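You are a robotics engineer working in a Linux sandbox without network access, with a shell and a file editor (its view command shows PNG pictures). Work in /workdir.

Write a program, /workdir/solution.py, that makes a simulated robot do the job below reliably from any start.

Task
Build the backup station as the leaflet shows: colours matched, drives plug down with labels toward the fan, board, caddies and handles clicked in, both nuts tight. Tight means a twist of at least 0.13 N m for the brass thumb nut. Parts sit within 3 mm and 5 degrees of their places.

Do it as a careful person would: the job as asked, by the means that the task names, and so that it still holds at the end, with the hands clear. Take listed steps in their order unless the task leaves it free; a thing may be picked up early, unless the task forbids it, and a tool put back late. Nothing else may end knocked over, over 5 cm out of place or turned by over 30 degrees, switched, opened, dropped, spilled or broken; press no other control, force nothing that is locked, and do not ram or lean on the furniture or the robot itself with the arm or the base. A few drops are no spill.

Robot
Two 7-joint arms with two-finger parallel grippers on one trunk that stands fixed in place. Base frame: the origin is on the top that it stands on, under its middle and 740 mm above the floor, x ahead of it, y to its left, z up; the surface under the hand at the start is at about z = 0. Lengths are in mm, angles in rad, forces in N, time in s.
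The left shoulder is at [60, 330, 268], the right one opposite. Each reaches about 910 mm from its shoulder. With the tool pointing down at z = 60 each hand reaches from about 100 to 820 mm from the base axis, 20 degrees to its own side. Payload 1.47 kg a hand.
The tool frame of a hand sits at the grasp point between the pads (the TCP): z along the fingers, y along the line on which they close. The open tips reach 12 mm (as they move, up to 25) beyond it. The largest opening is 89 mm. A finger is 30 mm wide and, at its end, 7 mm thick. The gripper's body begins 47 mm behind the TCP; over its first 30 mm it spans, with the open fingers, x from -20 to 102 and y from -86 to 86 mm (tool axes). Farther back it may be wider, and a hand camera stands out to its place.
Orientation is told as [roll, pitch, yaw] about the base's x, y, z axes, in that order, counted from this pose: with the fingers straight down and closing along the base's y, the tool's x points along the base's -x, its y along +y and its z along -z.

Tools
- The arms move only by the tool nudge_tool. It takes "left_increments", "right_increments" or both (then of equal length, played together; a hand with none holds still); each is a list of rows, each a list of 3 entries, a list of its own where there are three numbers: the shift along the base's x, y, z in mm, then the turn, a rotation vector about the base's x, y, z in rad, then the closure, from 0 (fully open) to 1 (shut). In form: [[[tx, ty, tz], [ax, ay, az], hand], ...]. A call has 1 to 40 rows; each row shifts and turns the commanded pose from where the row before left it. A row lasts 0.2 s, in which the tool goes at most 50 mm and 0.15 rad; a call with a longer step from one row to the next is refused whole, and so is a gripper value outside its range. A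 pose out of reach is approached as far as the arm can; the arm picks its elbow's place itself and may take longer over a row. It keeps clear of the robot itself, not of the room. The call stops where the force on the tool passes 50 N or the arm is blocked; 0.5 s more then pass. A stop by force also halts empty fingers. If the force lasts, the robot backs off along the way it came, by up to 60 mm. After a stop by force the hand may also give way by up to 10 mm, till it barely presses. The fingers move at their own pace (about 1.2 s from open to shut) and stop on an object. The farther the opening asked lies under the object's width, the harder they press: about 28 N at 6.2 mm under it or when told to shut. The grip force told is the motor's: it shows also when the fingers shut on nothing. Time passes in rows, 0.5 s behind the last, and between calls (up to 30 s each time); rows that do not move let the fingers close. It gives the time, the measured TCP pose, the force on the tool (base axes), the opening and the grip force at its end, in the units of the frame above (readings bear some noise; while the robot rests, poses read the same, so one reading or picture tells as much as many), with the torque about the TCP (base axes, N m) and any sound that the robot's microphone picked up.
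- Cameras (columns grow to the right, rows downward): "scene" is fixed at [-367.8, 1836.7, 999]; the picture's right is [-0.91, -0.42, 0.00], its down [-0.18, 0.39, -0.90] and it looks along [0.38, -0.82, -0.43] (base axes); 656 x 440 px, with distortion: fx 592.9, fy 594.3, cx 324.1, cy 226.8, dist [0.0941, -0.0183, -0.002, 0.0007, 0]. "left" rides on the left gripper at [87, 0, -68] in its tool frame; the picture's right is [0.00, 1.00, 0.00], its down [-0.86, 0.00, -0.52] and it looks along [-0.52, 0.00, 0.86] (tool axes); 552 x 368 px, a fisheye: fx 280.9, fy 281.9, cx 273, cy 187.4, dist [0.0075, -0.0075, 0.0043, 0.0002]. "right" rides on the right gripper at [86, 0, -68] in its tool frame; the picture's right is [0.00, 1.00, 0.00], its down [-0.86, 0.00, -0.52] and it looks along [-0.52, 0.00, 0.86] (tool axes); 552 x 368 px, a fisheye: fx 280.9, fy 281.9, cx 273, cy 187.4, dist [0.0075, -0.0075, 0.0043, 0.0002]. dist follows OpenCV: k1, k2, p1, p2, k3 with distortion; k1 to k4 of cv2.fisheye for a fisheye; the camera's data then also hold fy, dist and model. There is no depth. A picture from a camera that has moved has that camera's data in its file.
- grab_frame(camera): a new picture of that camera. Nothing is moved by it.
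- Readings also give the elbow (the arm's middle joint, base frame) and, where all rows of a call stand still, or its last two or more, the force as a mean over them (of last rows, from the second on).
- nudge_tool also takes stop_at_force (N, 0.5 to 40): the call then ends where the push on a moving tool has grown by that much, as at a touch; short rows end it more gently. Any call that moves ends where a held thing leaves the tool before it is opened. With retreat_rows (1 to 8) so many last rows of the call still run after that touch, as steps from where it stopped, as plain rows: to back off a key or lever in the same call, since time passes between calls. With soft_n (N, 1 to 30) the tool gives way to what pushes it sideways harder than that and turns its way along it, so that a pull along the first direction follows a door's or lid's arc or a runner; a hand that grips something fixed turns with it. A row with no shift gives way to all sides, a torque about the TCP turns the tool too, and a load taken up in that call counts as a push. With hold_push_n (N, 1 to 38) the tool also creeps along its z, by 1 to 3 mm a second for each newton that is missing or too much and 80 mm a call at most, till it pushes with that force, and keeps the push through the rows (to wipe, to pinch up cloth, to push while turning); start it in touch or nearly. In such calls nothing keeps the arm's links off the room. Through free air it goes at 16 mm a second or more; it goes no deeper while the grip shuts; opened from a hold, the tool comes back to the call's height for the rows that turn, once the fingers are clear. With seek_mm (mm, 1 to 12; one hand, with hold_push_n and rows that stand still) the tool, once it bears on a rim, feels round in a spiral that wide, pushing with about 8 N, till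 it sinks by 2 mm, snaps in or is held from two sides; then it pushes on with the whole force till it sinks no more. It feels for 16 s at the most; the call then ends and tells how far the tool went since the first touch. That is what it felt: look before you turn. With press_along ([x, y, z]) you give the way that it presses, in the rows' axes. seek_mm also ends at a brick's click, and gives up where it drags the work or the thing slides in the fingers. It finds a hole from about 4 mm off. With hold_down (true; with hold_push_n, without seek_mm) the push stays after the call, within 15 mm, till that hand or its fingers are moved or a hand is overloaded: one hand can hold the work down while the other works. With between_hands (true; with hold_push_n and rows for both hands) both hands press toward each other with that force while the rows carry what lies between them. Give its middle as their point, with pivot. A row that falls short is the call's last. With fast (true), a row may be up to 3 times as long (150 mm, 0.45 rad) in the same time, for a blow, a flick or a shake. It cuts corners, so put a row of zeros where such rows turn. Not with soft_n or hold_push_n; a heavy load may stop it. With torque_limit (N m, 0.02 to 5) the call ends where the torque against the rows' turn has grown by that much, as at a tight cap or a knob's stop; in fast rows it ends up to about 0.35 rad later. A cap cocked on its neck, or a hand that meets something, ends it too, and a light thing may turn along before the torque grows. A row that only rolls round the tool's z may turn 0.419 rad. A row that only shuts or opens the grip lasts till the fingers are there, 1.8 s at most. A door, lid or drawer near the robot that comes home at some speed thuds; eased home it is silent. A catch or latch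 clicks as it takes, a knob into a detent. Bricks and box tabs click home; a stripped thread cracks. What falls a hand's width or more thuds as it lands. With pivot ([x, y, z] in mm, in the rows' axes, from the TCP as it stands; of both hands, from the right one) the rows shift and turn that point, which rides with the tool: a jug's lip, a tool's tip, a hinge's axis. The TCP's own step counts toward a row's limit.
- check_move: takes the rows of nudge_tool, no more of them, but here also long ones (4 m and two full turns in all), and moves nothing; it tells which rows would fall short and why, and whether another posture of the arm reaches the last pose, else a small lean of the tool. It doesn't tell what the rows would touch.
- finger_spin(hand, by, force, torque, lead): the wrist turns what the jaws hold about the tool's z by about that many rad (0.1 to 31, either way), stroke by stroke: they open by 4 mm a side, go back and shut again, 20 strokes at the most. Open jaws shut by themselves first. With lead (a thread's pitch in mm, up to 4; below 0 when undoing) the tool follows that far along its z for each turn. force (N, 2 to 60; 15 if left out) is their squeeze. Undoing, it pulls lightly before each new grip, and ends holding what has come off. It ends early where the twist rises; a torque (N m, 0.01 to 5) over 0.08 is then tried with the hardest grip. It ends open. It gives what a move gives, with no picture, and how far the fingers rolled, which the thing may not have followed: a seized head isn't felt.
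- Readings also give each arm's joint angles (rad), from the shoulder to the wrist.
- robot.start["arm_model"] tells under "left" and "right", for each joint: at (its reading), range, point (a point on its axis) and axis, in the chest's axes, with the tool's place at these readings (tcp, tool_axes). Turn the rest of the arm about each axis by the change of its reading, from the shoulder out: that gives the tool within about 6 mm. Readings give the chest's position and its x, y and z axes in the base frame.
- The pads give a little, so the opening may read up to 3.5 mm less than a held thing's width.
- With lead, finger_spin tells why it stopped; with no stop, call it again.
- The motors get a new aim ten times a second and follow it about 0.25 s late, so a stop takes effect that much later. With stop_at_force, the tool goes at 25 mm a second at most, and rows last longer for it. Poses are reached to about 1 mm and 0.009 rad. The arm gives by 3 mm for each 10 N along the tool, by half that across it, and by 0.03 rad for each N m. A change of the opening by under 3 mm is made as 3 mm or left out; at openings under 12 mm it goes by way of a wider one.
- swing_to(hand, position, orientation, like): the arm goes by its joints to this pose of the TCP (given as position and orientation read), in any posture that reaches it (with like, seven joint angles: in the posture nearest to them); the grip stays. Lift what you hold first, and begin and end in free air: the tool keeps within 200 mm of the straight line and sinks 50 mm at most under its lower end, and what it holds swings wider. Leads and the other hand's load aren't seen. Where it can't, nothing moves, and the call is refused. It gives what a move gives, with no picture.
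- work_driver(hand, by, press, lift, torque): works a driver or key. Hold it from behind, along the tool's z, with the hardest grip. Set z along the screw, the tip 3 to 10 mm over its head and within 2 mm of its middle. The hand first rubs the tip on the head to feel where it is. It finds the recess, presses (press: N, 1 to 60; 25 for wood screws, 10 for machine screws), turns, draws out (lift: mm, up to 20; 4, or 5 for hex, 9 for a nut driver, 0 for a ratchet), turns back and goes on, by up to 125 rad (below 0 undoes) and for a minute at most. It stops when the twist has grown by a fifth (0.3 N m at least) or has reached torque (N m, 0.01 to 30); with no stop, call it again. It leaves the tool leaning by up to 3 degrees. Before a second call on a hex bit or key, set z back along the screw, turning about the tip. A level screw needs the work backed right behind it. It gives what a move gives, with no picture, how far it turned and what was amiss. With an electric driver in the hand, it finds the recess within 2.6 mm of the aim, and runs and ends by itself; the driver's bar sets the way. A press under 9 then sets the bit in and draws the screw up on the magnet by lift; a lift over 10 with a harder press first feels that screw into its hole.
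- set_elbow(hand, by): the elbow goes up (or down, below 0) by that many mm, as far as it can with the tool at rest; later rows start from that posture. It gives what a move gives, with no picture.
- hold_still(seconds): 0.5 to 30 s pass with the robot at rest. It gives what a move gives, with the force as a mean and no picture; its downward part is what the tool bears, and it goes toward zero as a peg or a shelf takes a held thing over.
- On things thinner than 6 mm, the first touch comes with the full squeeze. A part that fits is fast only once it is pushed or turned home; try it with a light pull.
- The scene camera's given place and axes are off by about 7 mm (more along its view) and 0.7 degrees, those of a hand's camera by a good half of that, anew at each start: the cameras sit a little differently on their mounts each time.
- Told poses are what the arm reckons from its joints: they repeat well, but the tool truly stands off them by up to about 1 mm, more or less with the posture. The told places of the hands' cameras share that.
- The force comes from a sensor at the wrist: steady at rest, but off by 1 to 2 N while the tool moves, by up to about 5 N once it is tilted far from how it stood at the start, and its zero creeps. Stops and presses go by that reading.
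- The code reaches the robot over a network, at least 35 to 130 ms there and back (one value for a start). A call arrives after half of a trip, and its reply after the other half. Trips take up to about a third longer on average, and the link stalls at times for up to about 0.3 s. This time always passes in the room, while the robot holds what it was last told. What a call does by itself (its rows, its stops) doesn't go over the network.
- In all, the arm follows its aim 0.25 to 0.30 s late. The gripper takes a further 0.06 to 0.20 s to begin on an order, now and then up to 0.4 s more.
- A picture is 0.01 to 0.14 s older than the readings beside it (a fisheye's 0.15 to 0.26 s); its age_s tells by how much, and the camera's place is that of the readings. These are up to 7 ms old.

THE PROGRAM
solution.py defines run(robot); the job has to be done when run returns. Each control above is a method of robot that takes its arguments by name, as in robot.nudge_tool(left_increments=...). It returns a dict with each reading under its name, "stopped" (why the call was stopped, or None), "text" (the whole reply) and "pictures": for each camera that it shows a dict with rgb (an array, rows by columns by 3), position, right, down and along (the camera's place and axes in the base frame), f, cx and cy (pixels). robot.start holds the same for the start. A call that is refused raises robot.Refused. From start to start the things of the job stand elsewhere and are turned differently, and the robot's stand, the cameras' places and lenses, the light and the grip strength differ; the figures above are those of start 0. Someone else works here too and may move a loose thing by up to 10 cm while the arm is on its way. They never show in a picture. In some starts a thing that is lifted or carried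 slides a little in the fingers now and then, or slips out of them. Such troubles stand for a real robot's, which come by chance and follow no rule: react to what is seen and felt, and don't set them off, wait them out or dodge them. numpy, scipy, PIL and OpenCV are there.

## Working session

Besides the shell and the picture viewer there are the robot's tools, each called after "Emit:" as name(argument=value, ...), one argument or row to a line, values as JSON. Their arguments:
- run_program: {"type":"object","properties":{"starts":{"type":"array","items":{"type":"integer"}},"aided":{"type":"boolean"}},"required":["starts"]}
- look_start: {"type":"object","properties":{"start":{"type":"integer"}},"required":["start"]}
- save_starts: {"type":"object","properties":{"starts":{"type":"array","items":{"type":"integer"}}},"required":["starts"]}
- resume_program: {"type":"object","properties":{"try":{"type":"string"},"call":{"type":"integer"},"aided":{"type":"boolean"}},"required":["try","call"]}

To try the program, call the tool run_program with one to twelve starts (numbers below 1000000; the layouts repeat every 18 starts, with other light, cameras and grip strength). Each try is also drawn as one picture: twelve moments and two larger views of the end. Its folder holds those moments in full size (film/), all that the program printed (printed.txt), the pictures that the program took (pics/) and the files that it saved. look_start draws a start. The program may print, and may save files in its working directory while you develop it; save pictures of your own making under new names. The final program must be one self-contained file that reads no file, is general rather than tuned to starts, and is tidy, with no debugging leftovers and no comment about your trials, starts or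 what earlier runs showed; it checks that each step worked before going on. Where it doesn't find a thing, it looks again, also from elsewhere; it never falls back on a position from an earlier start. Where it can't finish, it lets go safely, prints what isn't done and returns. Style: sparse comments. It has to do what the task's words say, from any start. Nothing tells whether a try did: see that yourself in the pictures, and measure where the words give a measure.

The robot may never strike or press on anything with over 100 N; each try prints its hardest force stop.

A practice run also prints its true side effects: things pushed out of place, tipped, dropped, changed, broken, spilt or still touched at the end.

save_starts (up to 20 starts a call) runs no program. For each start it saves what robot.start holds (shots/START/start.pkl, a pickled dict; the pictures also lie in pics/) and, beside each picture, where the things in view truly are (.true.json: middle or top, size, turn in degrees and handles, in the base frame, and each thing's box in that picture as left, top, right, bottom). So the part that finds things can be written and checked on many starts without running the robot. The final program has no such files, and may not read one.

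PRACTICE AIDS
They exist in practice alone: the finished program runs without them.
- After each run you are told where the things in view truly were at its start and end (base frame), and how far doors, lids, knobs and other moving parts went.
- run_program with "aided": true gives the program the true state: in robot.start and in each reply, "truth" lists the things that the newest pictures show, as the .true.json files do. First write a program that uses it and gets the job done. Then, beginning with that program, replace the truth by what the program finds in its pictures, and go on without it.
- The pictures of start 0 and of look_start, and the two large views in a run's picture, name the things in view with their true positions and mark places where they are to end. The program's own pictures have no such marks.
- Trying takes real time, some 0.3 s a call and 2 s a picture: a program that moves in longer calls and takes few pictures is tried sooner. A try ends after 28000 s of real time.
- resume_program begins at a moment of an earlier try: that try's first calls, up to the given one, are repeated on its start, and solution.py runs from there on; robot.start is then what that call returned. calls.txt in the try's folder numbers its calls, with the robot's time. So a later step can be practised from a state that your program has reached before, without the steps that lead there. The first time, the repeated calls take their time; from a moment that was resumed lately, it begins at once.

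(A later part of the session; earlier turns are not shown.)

Emit:
run_program(
  starts=[0],
  aided=true,
)

```text
start 0: the program ran to its end; ended at 12 s after 14 calls; force stops 0; side effects: none; picture: runs/002_start0/film.png
truly, at the start (base frame, mm): backup station housing middle [458.0, -16.0, 68.0], turned -98.0 degrees; backup drive middle [498.0, 317.0, 56.0], turned -94.0 degrees; backup drive middle [495.0, 279.0, 56.0], turned 86.0 degrees; backup drive middle [493.0, 241.0, 56.0], turned 86.0 degrees; backup drive middle [490.0, 204.0, 56.0], turned -94.0 degrees; case fan middle [487.0, 160.0, 46.0], turned -94.0 degrees; dust filter middle [384.0, -446.0, 55.0], turned -87.0 degrees; station lid middle [270.0, -6.0, 21.0], turned 24.0 degrees; red caddy middle [376.0, -278.0, 52.0], turned -87.0 degrees; red caddy handle middle [651.0, 238.0, 8.0], turned -12.0 degrees; yellow caddy middle [381.0, -367.0, 52.0], turned -87.0 degrees; yellow caddy handle middle [305.0, 356.0, 8.0], turned -132.0 degrees; green caddy middle [374.0, -233.0, 52.0], turned -87.0 degrees; green caddy handle middle [363.0, 141.0, 8.0], turned 107.0 degrees; blue caddy middle [378.0, -323.0, 52.0], turned -87.0 degrees; blue caddy handle middle [249.0, 212.0, 8.0], turned -137.0 degrees
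truly, at the end (base frame, mm): backup station housing middle [458.0, -16.0, 68.0], turned -98.0 degrees; backup drive middle [498.0, 317.0, 56.0], turned -94.0 degrees; backup drive middle [495.0, 279.0, 56.0], turned 86.0 degrees; backup drive middle [493.0, 241.0, 56.0], turned 86.0 degrees; backup drive middle [490.0, 204.0, 56.0], turned -94.0 degrees; case fan middle [487.0, 160.0, 46.0], turned -94.0 degrees; dust filter middle [384.0, -446.0, 55.0], turned -87.0 degrees; station lid middle [270.0, -6.0, 21.0], turned 24.0 degrees; red caddy middle [376.0, -278.0, 52.0], turned -87.0 degrees; red caddy handle middle [651.0, 238.0, 8.0], turned -12.0 degrees; yellow caddy middle [381.0, -367.0, 52.0], turned -87.0 degrees; yellow caddy handle middle [305.0, 356.0, 8.0], turned -132.0 degrees; green caddy middle [374.0, -233.0, 52.0], turned -87.0 degrees; green caddy handle middle [363.0, 141.0, 8.0], turned 107.0 degrees; blue caddy middle [378.0, -323.0, 52.0], turned -87.0 degrees; blue caddy handle middle [249.0, 212.0, 8.0], turned -137.0 degrees
rt by 120.0 mm and 0.0 rad; no clear posture reaches the last pose from here)', 'left hand would fall short': 'row 1 (row 1: the arm is stretched; short by 120.0 mm and 0.0 rad; no clear posture reaches the last pose from here)', 'truth': [{'name': 'backup station housing', 'centre': [458.0, -16.0, 68.0], 'size': [224.0, 90.0, 135.0], 'yaw': -98.0, 'tilt': 0, 'foot_top_z': [0.0, 135.0]}, {'name': 'backup drive', 'centre': [498.0, 317.0, 56.0], 'size': [10.0, 70.0, 100.0], 'yaw': -94.0, 'tilt': 0, 'foot_top_z': [6.0, 106.0]}, {'name': 'backup drive', 'centre': [495.0, 279.0, 56.0], 'size': [10.0, 70.0, 100.0], 'yaw': 86.0, 'tilt': 0, 'foot_top_z': [6.0, 106.0]}, {'name': 'backup drive', 'centre': [493.0, 241.0, 56.0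], 'size': [10.0, 70.0, 100.0], 'yaw': 86.0, 'tilt': 0, 'foot_top_z': [6.0, 106.0]}, {'name': 'backup drive', 'centre': [490.0, 204.0, 56.0], 'size': [10.0, 70.0, 100.0], 'yaw': -94.0, 'tilt': 0, 'foot_top_z': [6.0, 106.0]}, {'name': 'case fan', 'centre': [487.0, 160.0, 46.0], 'size': [15.0, 79.0, 79.0], 'yaw': -94.0, 'tilt': 0, 'foot_top_z': [6.0, 85.0]}, {'name': 'dust filter', 'centre': [384.0, -446.0, 55.0], 'size': [6.0, 79.0, 98.0], 'yaw': -87.0, 'tilt': 0, 'foot_top_z': [6.0, 104.0]}, {'name': 'station lid', 'centre': [270.0, -6.0, 21.0], 'size': [224.0, 90.0, 42.0], 'yaw': 24.0, 'tilt': 0, 'foot_top_z': [0.0, 42.0]}, {'name': 'red caddy', 'centre': [376.0, -278.0, 52.0], 'size': [15.0, 79.0, 92.0], 'yaw': -87.0, 'tilt': 0, 'foot_top_z': [6.0, 98.0]}, {'name': 'red caddy handle', 'centre': [651.0, 238.0, 8.0], 'size': [15.0, 79.0, 20.0], 'yaw': -12.0, 'tilt': 90, 'foot_top_z': [0.0, 15.0]}, {'name': 'yellow caddy', 'centre': [381.0, -367.0, 52.0], 'size': [15.0, 79.0, 92.0], 'yaw': -87.0, 'tilt': 0, 'foot_top_z': [6.0, 98.0]}, {'name': 'yellow caddy handle', 'centre': [305.0, 356.0, 8.0], 'size': [15.0, 79.0, 20.0], 'yaw': -132.0, 'tilt': 90, 'foot_top_z': [0.0, 15.0]}, {'name': 'green caddy', 'centre': [374.0, -233.0, 52.0], 'size': [15.0, 79.0, 92.0], 'yaw': -87.0, 'tilt': 0, 'foot_top_z': [6.0, 98.0]}, {'name': 'green caddy handle', 'centre': [363.0, 141.0, 8.0], 'size': [15.0, 79.0, 20.0], 'yaw': 107.0, 'tilt': 90, 'foot_top_z': [0.0, 15.0]}, {'name': 'blue caddy', 'centre': [378.0, -323.0, 52.0], 'size': [15.0, 79.0, 92.0], 'yaw': -87.0, 'tilt': 0, 'foot_top_z': [6.0, 98.0]}, {'name': 'blue caddy handle', 'centre': [249.0, 212.0, 8.0], 'size': [15.0, 79.0, 20.0], 'yaw': -137.0, 'tilt': 90, 'foot_top_z': [0.0, 15.0]}], 'pictures': {}}
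```

```bash
cd /workdir; ls -R runs/002_start0; cut -c1-900 runs/002_start0/printed.txt; cat runs/002_start0/calls.txt
```

```text
runs/002_start0:
calls.txt
film
film.png
pics
printed.txt
shots.pkl
solution.py

runs/002_start0/film:
00_0s.png
01_0s.png
02_6s.png
03_6s.png
04_6s.png
05_6s.png
06_11s.png
07_11s.png
08_11s.png
09_11s.png
10_12s.png
11_12s.png

runs/002_start0/pics:
000_left.json
000_left.png
000_right.json
000_right.png
000_scene.json
000_scene.png
003_left.json
003_left.png
006_left.json
006_left.png
008_left.json
008_left.png
010_left.json
010_left.png
012_left.json
012_left.png
015_left.json
015_left.png
/workdir/runs/002_start0 True 3.13.15 (main, Aug  5 2026, 12:25:43) [GCC 15.3.0] 2
['Refused', '__class__', '__copy__', '__deepcopy__', '__delattr__', '__dict__', '__dir__', '__doc__', '__eq__', '__firstlineno__', '__format__', '__ge__', '__getattr__', '__getattribute__', '__getstate__', '__gt__', '__hash__', '__init__', '__init_subclass__', '__le__', '__lt__', '__module__', '__ne__', '__new__', '__reduce__', '__reduce_ex__', '__repr__', '__setattr__', '__sizeof__', '__static_attributes__', '__str__', '__subclasshook__', '__weakref__', '_answer', '_n', 'start']
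{'stopped': None, 'text': "t: 1.9\nleft_position: [383.8, 79.0, 320.2]\nleft_orientation: [0.0, 0.0, 0.002]\nleft_contact_force: [0.0, -0.1, 0.0]\nleft_moment: [0.01, 0.01, 0.01]\nleft_opening: 88.8\nleft_finger_force: 0.0\nleft_joint angles: [0.843, -0.241, -0.162, 2.025, -0.04, 1.353, -2.447]\nleft_elbow: [53.0, 350.0, 565.2]\nright_position: [301.7, -444.0, 328.4]\nright_orientation: [-0.028, 0.016, 0.032]\nright_contact_force: [9.3, 17.7, -3.7]\nright_moment: [-0.87, 0.59, 0.72]\nright_opening: 86.5\nright_finger_force: 0.0\nright_joint angles: [-0.895, -0.778, 0.316, 2.361, 0.188, 1.527, 2.436]\nright_elbow: [-34.0, -186.9, 511.9]\nright joints allow a turn about the tool's z of: [1.92, -6.283]\nchest position: [0.1, 0.2, 268.0]\nchest axes: [[1.0, 0.0, -0.0001], [0.0, 1.0, -0.0001], [0.0001, 0.0001, 1.0]]", 't': 1.9, 'left_position': [383.8, 79.0, 320.2], 'left_orientation': [0.0, 
{'stopped': None, 'text': 'taken', 'taken': '', 'truth': [{'name': 'backup station housing', 'centre': [458.0, -16.0, 68.0], 'size': [224.0, 90.0, 135.0], 'yaw': -98.0, 'tilt': 0, 'foot_top_z': [0.0, 135.0]}, {'name': 'backup drive', 'centre': [498.0, 317.0, 56.0], 'size': [10.0, 70.0, 100.0], 'yaw': -94.0, 'tilt': 0, 'foot_top_z': [6.0, 106.0]}, {'name': 'backup drive', 'centre': [495.0, 279.0, 56.0], 'size': [10.0, 70.0, 100.0], 'yaw': 86.0, 'tilt': 0, 'foot_top_z': [6.0, 106.0]}, {'name': 'backup drive', 'centre': [493.0, 241.0, 56.0], 'size': [10.0, 70.0, 100.0], 'yaw': 86.0, 'tilt': 0, 'foot_top_z': [6.0, 106.0]}, {'name': 'backup drive', 'centre': [490.0, 204.0, 56.0], 'size': [10.0, 70.0, 100.0], 'yaw': -94.0, 'tilt': 0, 'foot_top_z': [6.0, 106.0]}, {'name': 'case fan', 'centre': [487.0, 160.0, 46.0], 'size': [15.0, 79.0, 79.0], 'yaw': -94.0, 'tilt': 0, 'foot_top_z': [6.0, 85.0]},
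{'stopped': None, 'text': 'left hand would fall short: row 1 (row 1: the arm is stretched; short by 120.0 mm and 0.0 rad; no clear posture reaches the last pose from here)', 'left hand would fall short': 'row 1 (row 1: the arm is stretched; short by 120.0 mm and 0.0 rad; no clear posture reaches the last pose from here)', 'truth': [{'name': 'backup station housing', 'centre': [458.0, -16.0, 68.0], 'size': [224.0, 90.0, 135.0], 'yaw': -98.0, 'tilt': 0, 'foot_top_z': [0.0, 135.0]}, {'name': 'backup drive', 'centre': [498.0, 317.0, 56.0], 'size': [10.0, 70.0, 100.0], 'yaw': -94.0, 'tilt': 0, 'foot_top_z': [6.0, 106.0]}, {'name': 'backup drive', 'centre': [495.0, 279.0, 56.0], 'size': [10.0, 70.0, 100.0], 'yaw': 86.0, 'tilt': 0, 'foot_top_z': [6.0, 106.0]}, {'name': 'backup drive', 'centre': [493.0, 241.0, 56.0], 'size': [10.0, 70.0, 100.0], 'yaw': 86.0, 'tilt': 0, 'foot_top_z': [6.0, 106.0]
1 1.9 s nudge_tool
2 3.9 s nudge_tool
3 4.0 s grab_frame
4 5.5 s nudge_tool
5 5.6 s grab_frame
6 7.1 s nudge_tool
7 7.2 s grab_frame
8 8.8 s nudge_tool
9 8.9 s grab_frame
10 10.4 s nudge_tool
11 10.5 s grab_frame
12 12.0 s nudge_tool
13 12.2 s grab_frame
14 12.3 s check_move
```

```bash
cd /workdir; python3 -c "
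import pickle,cv2,numpy as np
S=pickle.load(open('runs/002_start0/shots.pkl','rb'))
ims=[cv2.resize(cv2.rotate(p['rgb'][...,::-1],cv2.ROTATE_180),None,fx=1.7,fy=1.7,interpolation=cv2.INTER_CUBIC) for t,p,l in S]
cv2.imwrite('/tmp/a.png',np.vstack([np.hstack(ims[0:2]),np.hstack(ims[2:4]),np.hstack(ims[4:6])]))
for t,p,l in S: print(l['left_position'],l['left_orientation'],l['left_contact_force'])
"
```

```text
[560.3, 100.3, 299.4] [-0.003, -0.347, 0.0] [-0.1, 0.3, 0.0]
[559.9, -0.1, 300.3] [0.002, -0.355, -0.002] [0.4, 0.2, 0.0]
[559.7, -99.9, 299.5] [0.0, -0.351, 0.0] [0.3, 0.2, -0.1]
[560.4, -100.2, 215.4] [0.002, -0.1, 0.002] [0.1, 0.2, -0.3]
[560.1, 0.2, 215.0] [0.0, -0.1, 0.002] [0.5, -0.2, 0.1]
[560.0, 100.3, 215.3] [-0.002, -0.1, 0.002] [0.1, -0.1, -0.3]
```

View /tmp/a.png

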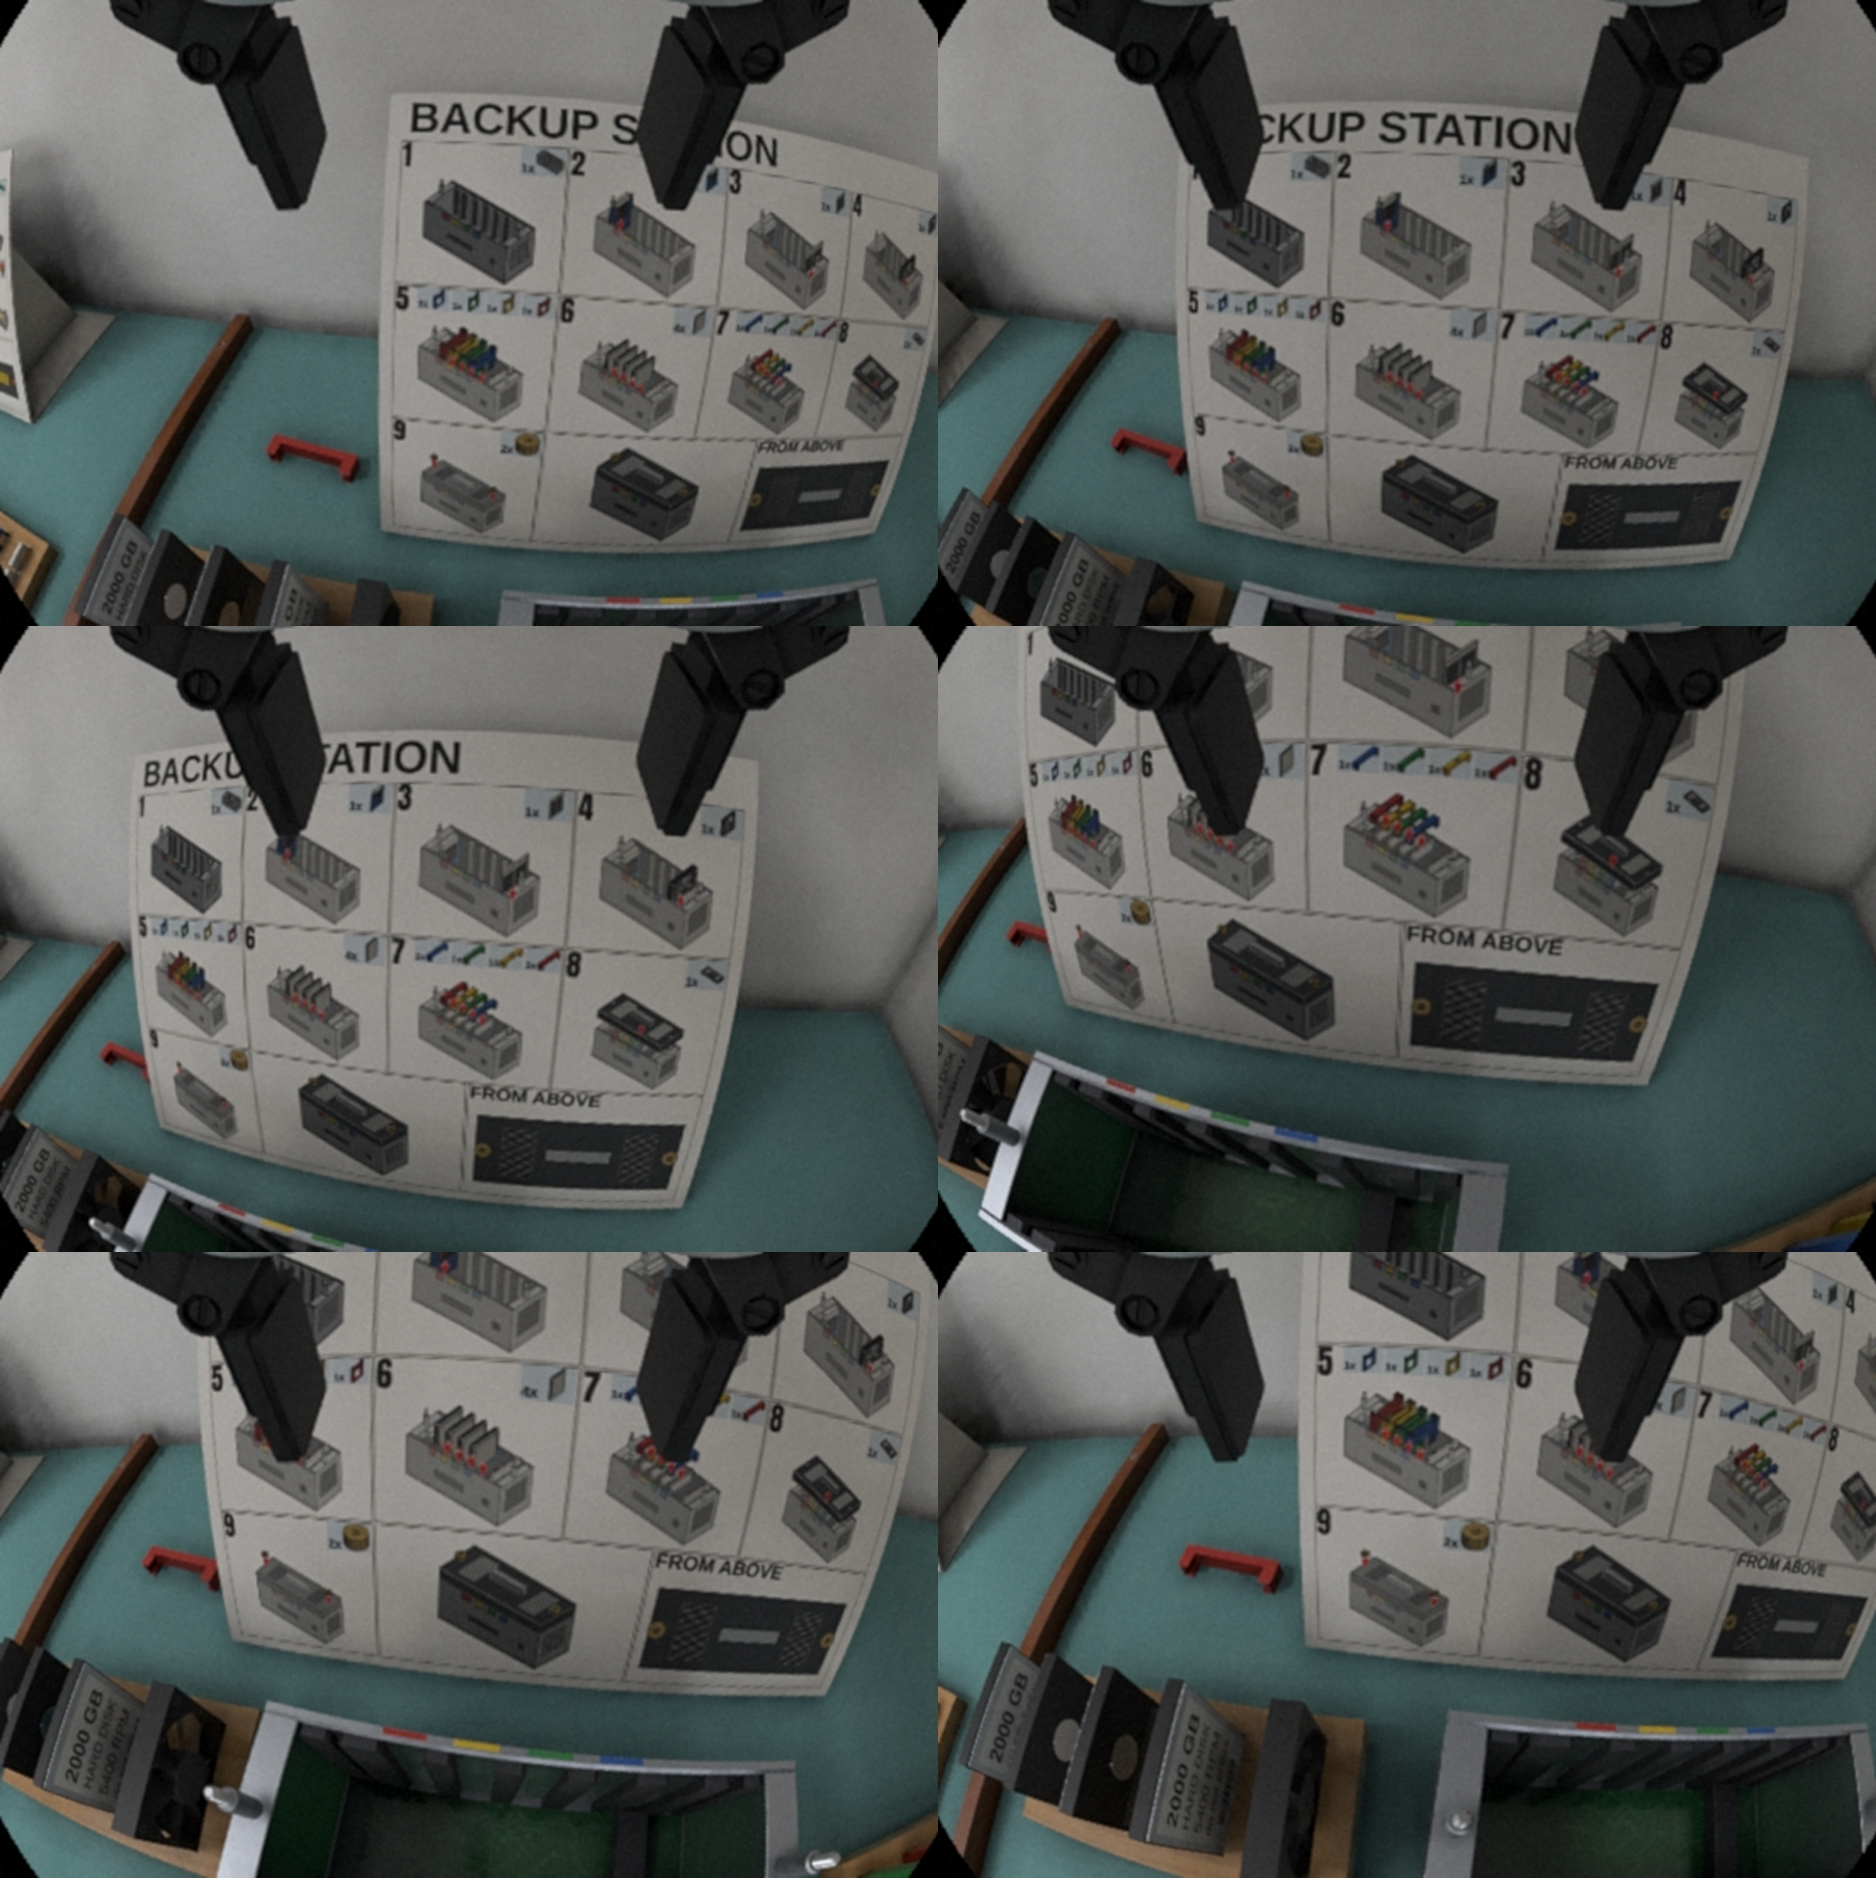

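View /workdir/runs/002_start0/film.png

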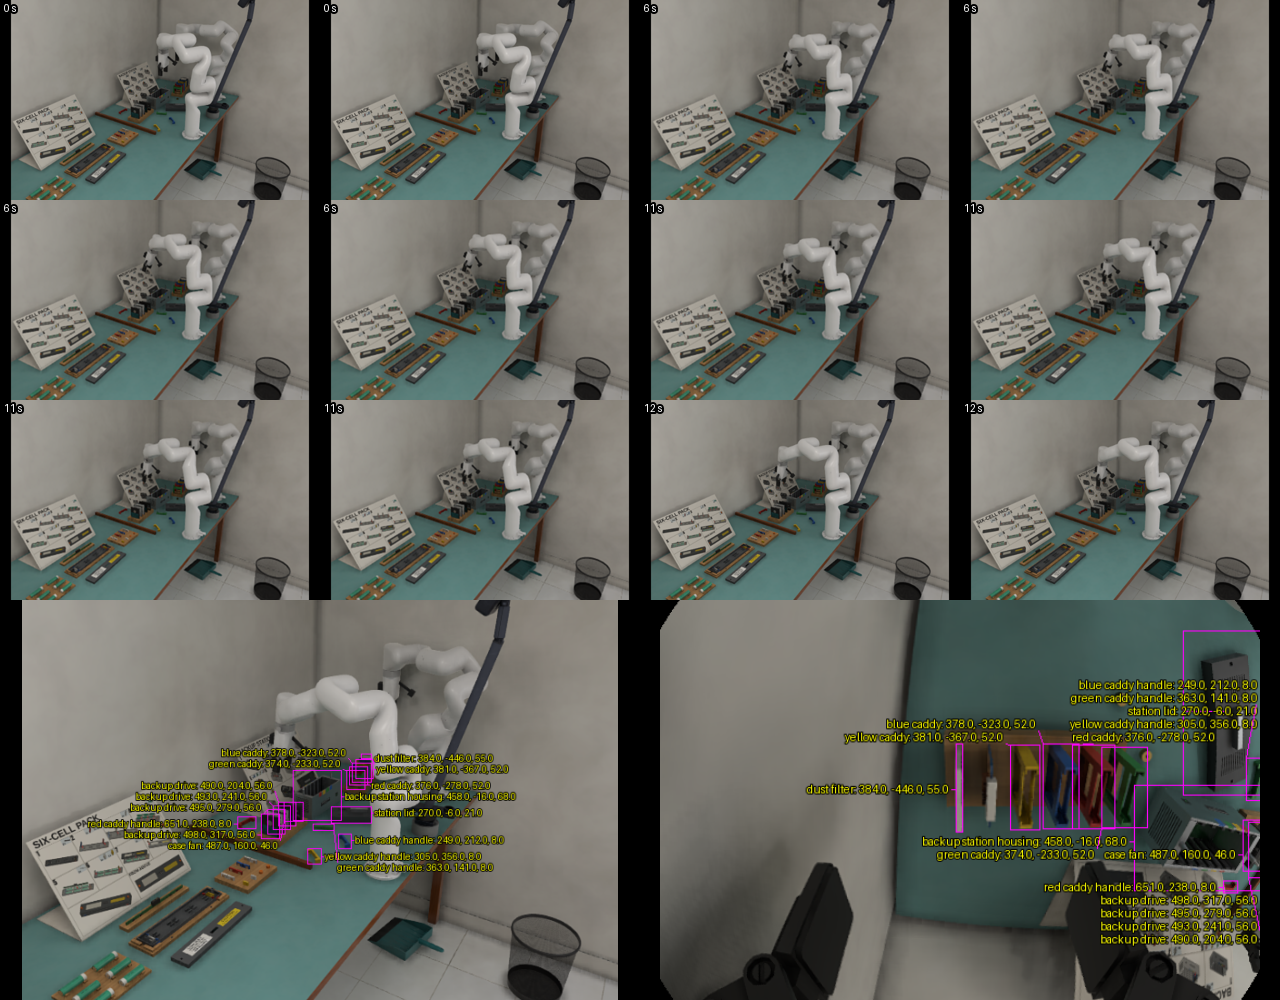

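```bash
mkdir -p /workdir/dev; cd /workdir; cat > dev/lib.py <<'E'
import numpy as np, pickle, os, sys, time, cv2
from scipy.spatial.transform import Rotation as Rot
np.set_printoptions(precision=2,suppress=True,linewidth=160)
R0=np.diag([-1.,1,-1])
def rpy(o): return Rot.from_euler('xyz',o).as_matrix()@R0
def Rz(a): return Rot.from_rotvec([0,0,a]).as_matrix()
def Rx(a): return Rot.from_rotvec([a,0,0]).as_matrix()
def Ry(a): return Rot.from_rotvec([0,a,0]).as_matrix()
def unit(v): v=np.asarray(v,float); return v/np.linalg.norm(v)
class Cam:
    def __init__(s,p):
        s.rgb=p['rgb']; s.c=np.array(p['position'],float)
        R=np.array([p['right'],p['down'],p['along']],float).T
        u,_,v=np.linalg.svd(R); s.R=u@v
        s.f=np.array([p['f'],p['fy']]); s.o=np.array([p['cx'],p['cy']]); s.k=np.array(p['dist'],float); s.fish=p['model']=='fisheye'
    def proj(s,P):
        q=(np.asarray(P,float)-s.c)@s.R
        if s.fish:
            r=np.hypot(q[...,0],q[...,1]); t=np.arctan2(r,q[...,2]); t2=t*t; k=s.k
            td=t*(1+t2*(k[0]+t2*(k[1]+t2*(k[2]+t2*k[3]))))
            return q[...,:2]*(td/np.maximum(r,1e-9))[...,None]*s.f+s.o
        x=q[...,0]/q[...,2]; y=q[...,1]/q[...,2]; r2=x*x+y*y; k=s.k
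        d=1+r2*(k[0]+r2*(k[1]+r2*k[4]))
        return np.stack([x*d+2*k[2]*x*y+k[3]*(r2+2*x*x),y*d+k[2]*(r2+2*y*y)+2*k[3]*x*y],-1)*s.f+s.o
    def ray(s,uv):
        m=(np.asarray(uv,float)-s.o)/s.f; k=s.k
        if s.fish:
            td=np.hypot(m[...,0],m[...,1]); t=td.copy()
            for _ in range(6): t2=t*t; t=td/(1+t2*(k[0]+t2*(k[1]+t2*(k[2]+t2*k[3]))))
            q=np.concatenate([m*(np.sin(t)/np.maximum(td,1e-9))[...,None],np.cos(t)[...,None]],-1)
        else:
            n=cv2.undistortPoints(m.reshape(-1,1,2),np.eye(3),k).reshape(m.shape)
            q=np.concatenate([n,np.ones(n.shape[:-1]+(1,))],-1); q/=np.linalg.norm(q,axis=-1,keepdims=True)
        return q@s.R.T
    def onz(s,uv,z):
        d=s.ray(uv); return s.c+d*((z-s.c[2])/d[...,2])[...,None]
def tri(cams,uvs):
    A=np.zeros((3,3)); b=np.zeros(3)
    for c,uv in zip(cams,uvs):
        d=c.ray(np.array(uv,float)); M=np.eye(3)-np.outer(d,d); A+=M; b+=M@c.c
    return np.linalg.solve(A,b)
def ortho(cam,o,ex,ey,xr,yr,res):
    xs=np.arange(xr[0],xr[1],res); ys=np.arange(yr[0],yr[1],res)
    P=np.asarray(o,float)+xs[None,:,None]*np.asarray(ex,float)+ys[:,None,None]*np.asarray(ey,float)
    uv=cam.proj(P).astype(np.float32)
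    return cv2.remap(cam.rgb,uv[...,0],uv[...,1],cv2.INTER_CUBIC)
def gam(im,g=0.6): return (255*(im/255.)**g).astype(np.uint8)
def save(path,im): cv2.imwrite(path,np.ascontiguousarray(im[...,::-1]) if im.ndim==3 else im)
def grid(ims,n):
    h=max(i.shape[0] for i in ims); w=max(i.shape[1] for i in ims)
    ims=[np.pad(i,((0,h-i.shape[0]),(0,w-i.shape[1]),(0,0))) for i in ims]
    while len(ims)%n: ims.append(np.zeros_like(ims[0]))
    return np.vstack([np.hstack(ims[i:i+n]) for i in range(0,len(ims),n)])
def up(im,k): return cv2.resize(im,None,fx=k,fy=k,interpolation=cv2.INTER_CUBIC)
CAMP=np.array([86.5,0,-68.]); CAMR=np.array([[0,1,0],[-0.8564,0,-0.5163],[-0.5163,0,0.8564]]).T
class B:
    def __init__(s,robot):
        s.r=robot; s.last=robot.start; s.shots=[]; s.g={'left':0,'right':0}
    def pose(s,h): return np.array(s.last[h+'_position'],float), rpy(s.last[h+'_orientation'])
    def go(s,h,p,R=None,g=None,step=35,still=1,**kw):
        p0,Rr=s.pose(h)
        if R is None: R=Rr
        if g is not None: s.g[h]=g
        g=s.g[h]
        d=np.array(p)-p0; w=Rot.from_matrix(R@Rr.T).as_rotvec()
        n=int(max(np.linalg.norm(d)/step,np.linalg.norm(w)/0.12))+1
        rows=[[list(d/n),list(w/n),g]]*n+[[[0,0,0],[0,0,0],g]]*still
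        s.last=s.r.nudge_tool(**{h+'_increments':rows},**kw)
        f=np.array(s.last[h+'_contact_force']); e=np.array(s.last[h+'_position'])-p
        if s.last['stopped'] or np.linalg.norm(f)>3 or np.linalg.norm(e)>2: print('go',np.array(p),'stopped',s.last['stopped'],f,e)
        return s.last
    def grip(s,h,g):
        s.g[h]=g; s.last=s.r.nudge_tool(**{h+'_increments':[[[0,0,0],[0,0,0],g]]}); return s.last
    def shot(s,h,tag):
        r=s.r.grab_frame(camera=h); s.shots.append((tag,r['pictures'][h],{k:v for k,v in s.last.items() if k!='pictures'}))
        pickle.dump(s.shots,open('shots.pkl','wb'))
        return r
    def say(s,h,tag=''):
        l=s.last; print(tag,l['t'],'p',l[h+'_position'],'o',l[h+'_orientation'],'F',l[h+'_contact_force'],'M',l[h+'_moment'],'open',l[h+'_opening'],l[h+'_finger_force'],'|',l['stopped'],{k:v for k,v in l.items() if not k.startswith(('left','right','chest')) and k not in('t','text','truth','pictures','stopped','arm_model')})
E
python3 -c "
import sys; sys.path.insert(0,'dev')
from lib import *
S=pickle.load(open('runs/002_start0/shots.pkl','rb'))
C=[Cam(p) for t,p,l in S]
def P(i,x,y):
    x-=938*(i%2); y-=626*(i//2); return (551.5-x/1.7,367.5-y/1.7)
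print(tri([C[0],C[2],C[5]],[P(0,381,530),P(2,160,1128),P(5,1306,1645)]))
print(tri([C[0],C[2],C[3]],[P(0,875,533),P(2,682,1207),P(3,1648,1083)]))
print(tri([C[1],C[2]],[P(1,1808,157),P(2,757,760)]))
print(tri([C[0],C[2]],[P(0,391,94),P(2,134,756)]))
print(tri([C[3],C[4]],[P(3,1507,1166),P(4,795,1763)]))
print(tri([C[3],C[4],C[5]],[P(3,1038,1052),P(4,268,1703),P(5,1449,1712)]))
"; grep -o "'pictures.*" runs/002_start0/printed.txt | cut -c1-200
```

```text
[604.32 170.02  -2.36]
[ 550.7  -245.75    6.74]
[ 696.06 -260.56  266.05]
[752.24 152.92 261.07]
[ 493.47 -133.4    96.05]
[528.07  86.9   91.18]
'pictures': []}
'pictures': ['left']}
'pictures': {}}
```

```bash
cd /workdir; cat > solution.py <<'E'
import sys; sys.path.insert(0,'/workdir/dev')
from lib import *
def run(robot):
    b=B(robot)
    o=np.array([604,170,0.]); ex=unit([551-604,-246-170,0]); ey=unit([148,-18,263]); n=unit(np.cross(ex,ey))
    yaw=np.arctan2(ex[1],ex[0])+np.pi/2
    print(n,yaw)
    b.go('right',[330,-330,330],rpy([0,0,0]))
    b.go('left',[520,80,330],rpy([0,-0.7,yaw]))
    R=rpy([0,-0.9,yaw])
    for u in (60,160,260,360):
        b.go('left',o+ex*u+ey*285+n*35,R); b.shot('left','row1')
    R=rpy([0,-0.55,yaw])
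    for u in (360,260,160,60):
        b.go('left',o+ex*u+ey*195+n*38,R); b.shot('left','row2')
    b.go('left',[520,60,260],rpy([0,0,yaw]))
    H=np.array([458,-16,0.]); A=Rz(np.radians(-98))
    for u in (-80,0,80):
        b.go('left',H+A@[u,85,170],rpy([0,0,yaw])); b.shot('left','hous')
    for u in (80,0,-80):
        b.go('left',H+A@[u,20,160],rpy([0,0,yaw])); b.shot('left','hous')
    for u in (-80,0,80):
        b.go('left',H+A@[u,-30,160],rpy([0,0.3,yaw])); b.shot('left','hous')
    for s in (1,-1):
        for u in (0,70):
            b.go('left',H+A@[u*s,0,165],rpy([0,0,yaw-s*np.pi/2])); b.shot('left','hous2')
        b.go('left',H+A@[0,0,200],rpy([0,0,yaw]))
    b.go('left',[350,250,300],rpy([0,0,0]))
    for y,x in ((-230,400),(-320,400),(-380,400),(-380,460),(-300,460),(-240,460)):
        b.go('right',[x,y,150],rpy([0,0,0.05])); b.shot('right','rack')
    for y in (-300,-380,-440):
        b.go('right',[380,y,140],rpy([0,0,-1.5]),g=0.6); b.shot('right','rack2')
    b.go('right',[380,-350,200],rpy([0,0,0]),g=0)
    for y in (-300,-200):
        b.go('right',[380,y,140],rpy([0,0,1.5])); b.shot('right','rack2')
E
```

```text
(no output)
```

Emit:
run_program(
  starts=[0],
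)

```text
start 0: the program ran to its end; ended at 76 s after 71 calls; force stops 0; side effects: none; picture: runs/003_start0/film.png
truly, at the start (base frame, mm): backup station housing middle [458.0, -16.0, 68.0], turned -98.0 degrees; backup drive middle [498.0, 317.0, 56.0], turned -94.0 degrees; backup drive middle [495.0, 279.0, 56.0], turned 86.0 degrees; backup drive middle [493.0, 241.0, 56.0], turned 86.0 degrees; backup drive middle [490.0, 204.0, 56.0], turned -94.0 degrees; case fan middle [487.0, 160.0, 46.0], turned -94.0 degrees; dust filter middle [384.0, -446.0, 55.0], turned -87.0 degrees; station lid middle [270.0, -6.0, 21.0], turned 24.0 degrees; red caddy middle [376.0, -278.0, 52.0], turned -87.0 degrees; red caddy handle middle [651.0, 238.0, 8.0], turned -12.0 degrees; yellow caddy middle [381.0, -367.0, 52.0], turned -87.0 degrees; yellow caddy handle middle [305.0, 356.0, 8.0], turned -132.0 degrees; green caddy middle [374.0, -233.0, 52.0], turned -87.0 degrees; green caddy handle middle [363.0, 141.0, 8.0], turned 107.0 degrees; blue caddy middle [378.0, -323.0, 52.0], turned -87.0 degrees; blue caddy handle middle [249.0, 212.0, 8.0], turned -137.0 degrees
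truly, at the end (base frame, mm): backup station housing middle [458.0, -16.0, 68.0], turned -98.0 degrees; backup drive middle [498.0, 317.0, 56.0], turned -94.0 degrees; backup drive middle [495.0, 279.0, 56.0], turned 86.0 degrees; backup drive middle [493.0, 241.0, 56.0], turned 86.0 degrees; backup drive middle [490.0, 204.0, 56.0], turned -94.0 degrees; case fan middle [487.0, 160.0, 46.0], turned -94.0 degrees; dust filter middle [384.0, -446.0, 55.0], turned -87.0 degrees; station lid middle [270.0, -6.0, 21.0], turned 24.0 degrees; red caddy middle [376.0, -278.0, 52.0], turned -87.0 degrees; red caddy handle middle [651.0, 238.0, 8.0], turned -12.0 degrees; yellow caddy middle [381.0, -367.0, 52.0], turned -87.0 degrees; yellow caddy handle middle [305.0, 356.0, 8.0], turned -132.0 degrees; green caddy middle [374.0, -233.0, 52.0], turned -87.0 degrees; green caddy handle middle [363.0, 141.0, 8.0], turned 107.0 degrees; blue caddy middle [378.0, -323.0, 52.0], turned -87.0 degrees; blue caddy handle middle [249.0, 212.0, 8.0], turned -137.0 degrees
[-0.86  0.11  0.49] -0.12672115398778483
go [458. -16. 165.] stopped None [ 0.   0.1 -0.3] [ -6.  -10.8  -0.9]
go [448.26 -85.32 165.  ] stopped None [ 0.1  0.1 -0.2] [ 2.94 58.32 -0.9 ]
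go [ 380 -300  140] stopped None [ 0.2 -0.3 -0.2] [36.1 26.3  4.5]
go [ 380 -380  140] stopped None [ 0.  -0.4 -0.3] [ 34.3 101.7   4.4]
go [ 380 -440  140] stopped None [ 0.2 -0.2 -0.2] [ 29.9 141.6   5.6]
```

```bash
cd /workdir; python3 -c "
import sys; sys.path.insert(0,'dev')
from lib import *
S=pickle.load(open('runs/003_start0/shots.pkl','rb'))
for i,(t,p,l) in enumerate(S): print(i,t,l['left_position'],l['left_orientation'],l['left_joint angles'],l['right_position'],l['right_orientation'],l['right_joint angles'])
ims=[up(gam(p['rgb'][::-1,::-1],0.7),1.8) for t,p,l in S]
save('/tmp/a.png',grid(ims[:4],2)); save('/tmp/b.png',grid(ims[4:8],2))
"
```

```text
0 row1 [705.9, 97.5, 264.5] [0.002, -0.902, -0.134] [0.532, 0.323, -0.265, 1.892, -0.934, 0.079, -2.053] [329.3, -329.6, 329.8] [0.0, 0.0, 0.001] [-0.784, -0.86, 0.487, 2.339, 0.363, 1.6, 2.7]
1 row1 [692.2, -2.7, 266.0] [-0.004, -0.901, -0.122] [0.735, 0.414, -0.29, 1.742, -0.911, 0.244, -1.934] [329.2, -329.7, 329.8] [0.0, 0.0, 0.0] [-0.784, -0.86, 0.487, 2.339, 0.361, 1.6, 2.7]
2 row1 [680.9, -100.6, 264.2] [-0.004, -0.901, -0.122] [0.824, 0.564, -0.216, 1.501, -0.859, 0.424, -1.901] [329.2, -329.8, 329.8] [0.0, 0.0, 0.0] [-0.784, -0.86, 0.487, 2.339, 0.361, 1.6, 2.7]
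3 row1 [667.0, -199.7, 265.5] [0.005, -0.902, -0.129] [0.895, 0.798, -0.143, 1.112, -0.777, 0.648, -1.943] [329.2, -329.8, 329.8] [0.0, 0.0, 0.0] [-0.784, -0.86, 0.487, 2.339, 0.361, 1.6, 2.7]
4 row2 [621.3, -195.2, 188.2] [0.002, -0.55, -0.127] [0.796, 0.836, 0.061, 1.098, -0.532, 0.843, -2.155] [329.3, -329.6, 329.8] [0.0, 0.0, 0.0] [-0.784, -0.86, 0.487, 2.339, 0.363, 1.6, 2.7]
5 row2 [634.6, -94.5, 188.4] [-0.002, -0.546, -0.131] [0.635, 0.585, 0.07, 1.522, -0.552, 0.628, -2.204] [329.4, -329.5, 329.8] [0.0, 0.0, 0.001] [-0.784, -0.86, 0.487, 2.339, 0.363, 1.6, 2.7]
6 row2 [646.1, 3.7, 188.9] [-0.002, -0.55, -0.12] [0.51, 0.422, 0.031, 1.785, -0.508, 0.473, -2.325] [329.4, -329.5, 329.8] [0.0, 0.0, 0.001] [-0.784, -0.86, 0.487, 2.339, 0.363, 1.6, 2.7]
7 row2 [658.6, 102.6, 187.9] [0.002, -0.552, -0.127] [0.307, 0.321, 0.066, 1.957, -0.431, 0.354, -2.538] [329.4, -329.4, 329.8] [0.0, 0.0, 0.001] [-0.784, -0.86, 0.487, 2.339, 0.363, 1.6, 2.7]
8 hous [553.0, 50.5, 168.8] [-0.002, 0.005, -0.124] [0.3, 0.387, 0.25, 1.719, -0.105, 1.052, -2.681] [329.3, -329.7, 329.8] [0.0, 0.0, 0.0] [-0.784, -0.86, 0.487, 2.339, 0.361, 1.6, 2.7]
9 hous [541.9, -27.6, 170.3] [0.0, -0.003, -0.126] [0.452, 0.496, 0.236, 1.553, -0.127, 1.105, -2.55] [329.2, -329.7, 329.8] [0.0, 0.0, 0.0] [-0.784, -0.86, 0.487, 2.339, 0.361, 1.6, 2.7]
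10 hous [531.3, -107.5, 170.7] [0.002, -0.002, -0.126] [0.576, 0.667, 0.255, 1.285, -0.169, 1.211, -2.429] [329.2, -329.8, 329.9] [0.0, 0.0, 0.0] [-0.784, -0.86, 0.485, 2.339, 0.361, 1.6, 2.7]
11 hous [467.0, -97.1, 159.7] [0.0, -0.002, -0.126] [0.572, 0.476, 0.291, 1.621, -0.154, 1.065, -2.361] [329.2, -329.6, 329.8] [0.0, 0.0, 0.001] [-0.784, -0.86, 0.487, 2.339, 0.363, 1.6, 2.7]
12 hous [477.2, -19.0, 160.1] [0.0, -0.002, -0.126] [0.442, 0.321, 0.284, 1.843, -0.108, 0.99, -2.498] [329.3, -329.5, 329.8] [0.0, 0.0, 0.001] [-0.784, -0.86, 0.487, 2.339, 0.363, 1.6, 2.7]
13 hous [489.7, 60.5, 160.2] [-0.004, 0.007, -0.128] [0.318, 0.204, 0.255, 1.998, -0.056, 0.951, -2.67] [329.4, -329.5, 329.8] [0.0, 0.0, 0.001] [-0.784, -0.86, 0.487, 2.339, 0.363, 1.6, 2.7]
14 hous [439.4, 67.2, 160.0] [0.0, 0.297, -0.128] [0.295, 0.262, 0.278, 1.895, 0.058, 1.264, -2.721] [329.3, -329.7, 329.8] [0.0, 0.0, 0.0] [-0.784, -0.86, 0.487, 2.339, 0.361, 1.6, 2.7]
15 hous [427.7, -12.1, 159.5] [0.002, 0.3, -0.127] [0.438, 0.384, 0.283, 1.733, 0.059, 1.292, -2.58] [329.2, -329.7, 329.8] [0.0, 0.0, 0.0] [-0.784, -0.86, 0.487, 2.339, 0.361, 1.6, 2.7]
16 hous [417.3, -91.0, 160.3] [0.002, 0.3, -0.127] [0.546, 0.546, 0.319, 1.499, 0.03, 1.347, -2.436] [329.2, -329.8, 329.8] [0.0, 0.0, 0.0] [-0.784, -0.86, 0.485, 2.339, 0.361, 1.6, 2.7]
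17 hous2 [452.0, -26.8, 164.1] [-0.03, 0.042, -1.434] [-0.199, 1.663, 2.021, 1.726, -1.56, 2.068, -3.06] [329.3, -329.7, 329.9] [0.0, 0.0, 0.001] [-0.784, -0.86, 0.485, 2.339, 0.361, 1.6, 2.7]
18 hous2 [451.2, -27.0, 164.1] [-0.03, 0.044, -1.436] [-0.197, 1.662, 2.019, 1.726, -1.559, 2.068, -3.06] [329.2, -329.8, 329.8] [0.0, 0.0, 0.0] [-0.784, -0.86, 0.485, 2.339, 0.361, 1.6, 2.7]
19 hous2 [457.9, -16.7, 165.0] [0.0, 0.0, 1.445] [-0.267, 1.669, 2.014, 1.794, -1.571, 2.023, -0.19] [329.3, -329.6, 329.8] [0.0, 0.0, 0.001] [-0.784, -0.86, 0.487, 2.339, 0.361, 1.6, 2.7]
20 hous2 [467.8, 53.7, 165.0] [0.0, 0.002, 1.445] [-0.461, 1.719, 2.042, 1.936, -1.546, 2.061, -0.251] [329.3, -329.5, 329.8] [0.0, 0.0, 0.001] [-0.784, -0.86, 0.487, 2.339, 0.363, 1.6, 2.7]
21 rack [349.8, 250.6, 299.9] [0.0, -0.002, -0.005] [-0.833, 1.719, 2.524, 2.218, -1.002, 2.391, -1.587] [399.9, -230.8, 149.6] [0.004, 0.0, 0.049] [-0.829, -0.574, 1.066, 2.536, 0.606, 1.002, 2.897]
22 rack [349.8, 250.4, 299.9] [0.0, -0.002, -0.005] [-0.833, 1.719, 2.524, 2.218, -1.002, 2.391, -1.587] [400.3, -320.3, 150.2] [-0.001, -0.003, 0.051] [-0.934, -0.552, 0.935, 2.588, 0.534, 0.972, 2.695]
23 rack [349.8, 250.4, 299.9] [0.0, -0.002, -0.005] [-0.833, 1.719, 2.524, 2.218, -1.002, 2.391, -1.587] [399.9, -379.5, 150.4] [-0.005, 0.005, 0.047] [-1.031, -0.483, 0.871, 2.581, 0.449, 0.941, 2.595]
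24 rack [349.9, 250.4, 299.9] [0.0, -0.002, -0.005] [-0.833, 1.719, 2.524, 2.218, -1.004, 2.391, -1.587] [460.5, -379.8, 149.5] [0.005, 0.002, 0.047] [-1.199, -0.223, 1.052, 2.398, 0.258, 0.874, 2.768]
25 rack [349.8, 250.5, 300.0] [0.0, -0.002, -0.005] [-0.833, 1.717, 2.524, 2.218, -1.002, 2.391, -1.587] [459.1, -300.2, 150.2] [-0.004, -0.002, 0.056] [-1.105, -0.309, 1.15, 2.407, 0.36, 0.895, 2.883]
26 rack [349.8, 250.5, 300.0] [0.0, -0.002, -0.004] [-0.834, 1.717, 2.524, 2.218, -1.002, 2.391, -1.587] [460.2, -239.7, 149.9] [-0.003, -0.004, 0.052] [-1.161, -0.407, 1.33, 2.361, 0.492, 0.941, 2.934]
27 rack2 [349.8, 250.3, 299.9] [0.0, -0.002, -0.005] [-0.833, 1.717, 2.524, 2.218, -1.004, 2.391, -1.587] [416.1, -273.7, 144.5] [0.003, 0.0, -0.808] [-1.719, -2.019, 1.011, 2.41, 1.487, 2.269, 3.063]
28 rack2 [349.9, 250.2, 299.9] [0.0, -0.002, -0.005] [-0.833, 1.717, 2.524, 2.218, -1.004, 2.391, -1.587] [414.3, -278.3, 144.4] [0.003, 0.004, -0.825] [-1.724, -2.012, 1.014, 2.416, 1.478, 2.264, 3.065]
29 rack2 [349.9, 250.2, 299.9] [0.0, -0.002, -0.005] [-0.833, 1.717, 2.524, 2.218, -1.004, 2.391, -1.587] [409.9, -298.4, 145.6] [0.003, 0.004, -0.889] [-1.772, -2.019, 1.007, 2.435, 1.464, 2.272, 3.06]
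30 rack2 [349.9, 250.2, 299.9] [0.0, -0.002, -0.005] [-0.833, 1.717, 2.524, 2.218, -1.004, 2.391, -1.587] [379.8, -300.0, 140.6] [0.0, -0.002, 1.501] [-1.396, -1.497, 1.18, 2.566, 1.201, 1.717, 0.778]
31 rack2 [349.8, 250.3, 300.0] [0.0, -0.002, -0.005] [-0.833, 1.717, 2.524, 2.218, -1.002, 2.391, -1.587] [380.2, -199.5, 140.1] [0.0, 0.0, 1.501] [-1.026, -1.11, 1.239, 2.517, 1.04, 1.379, 1.215]
```

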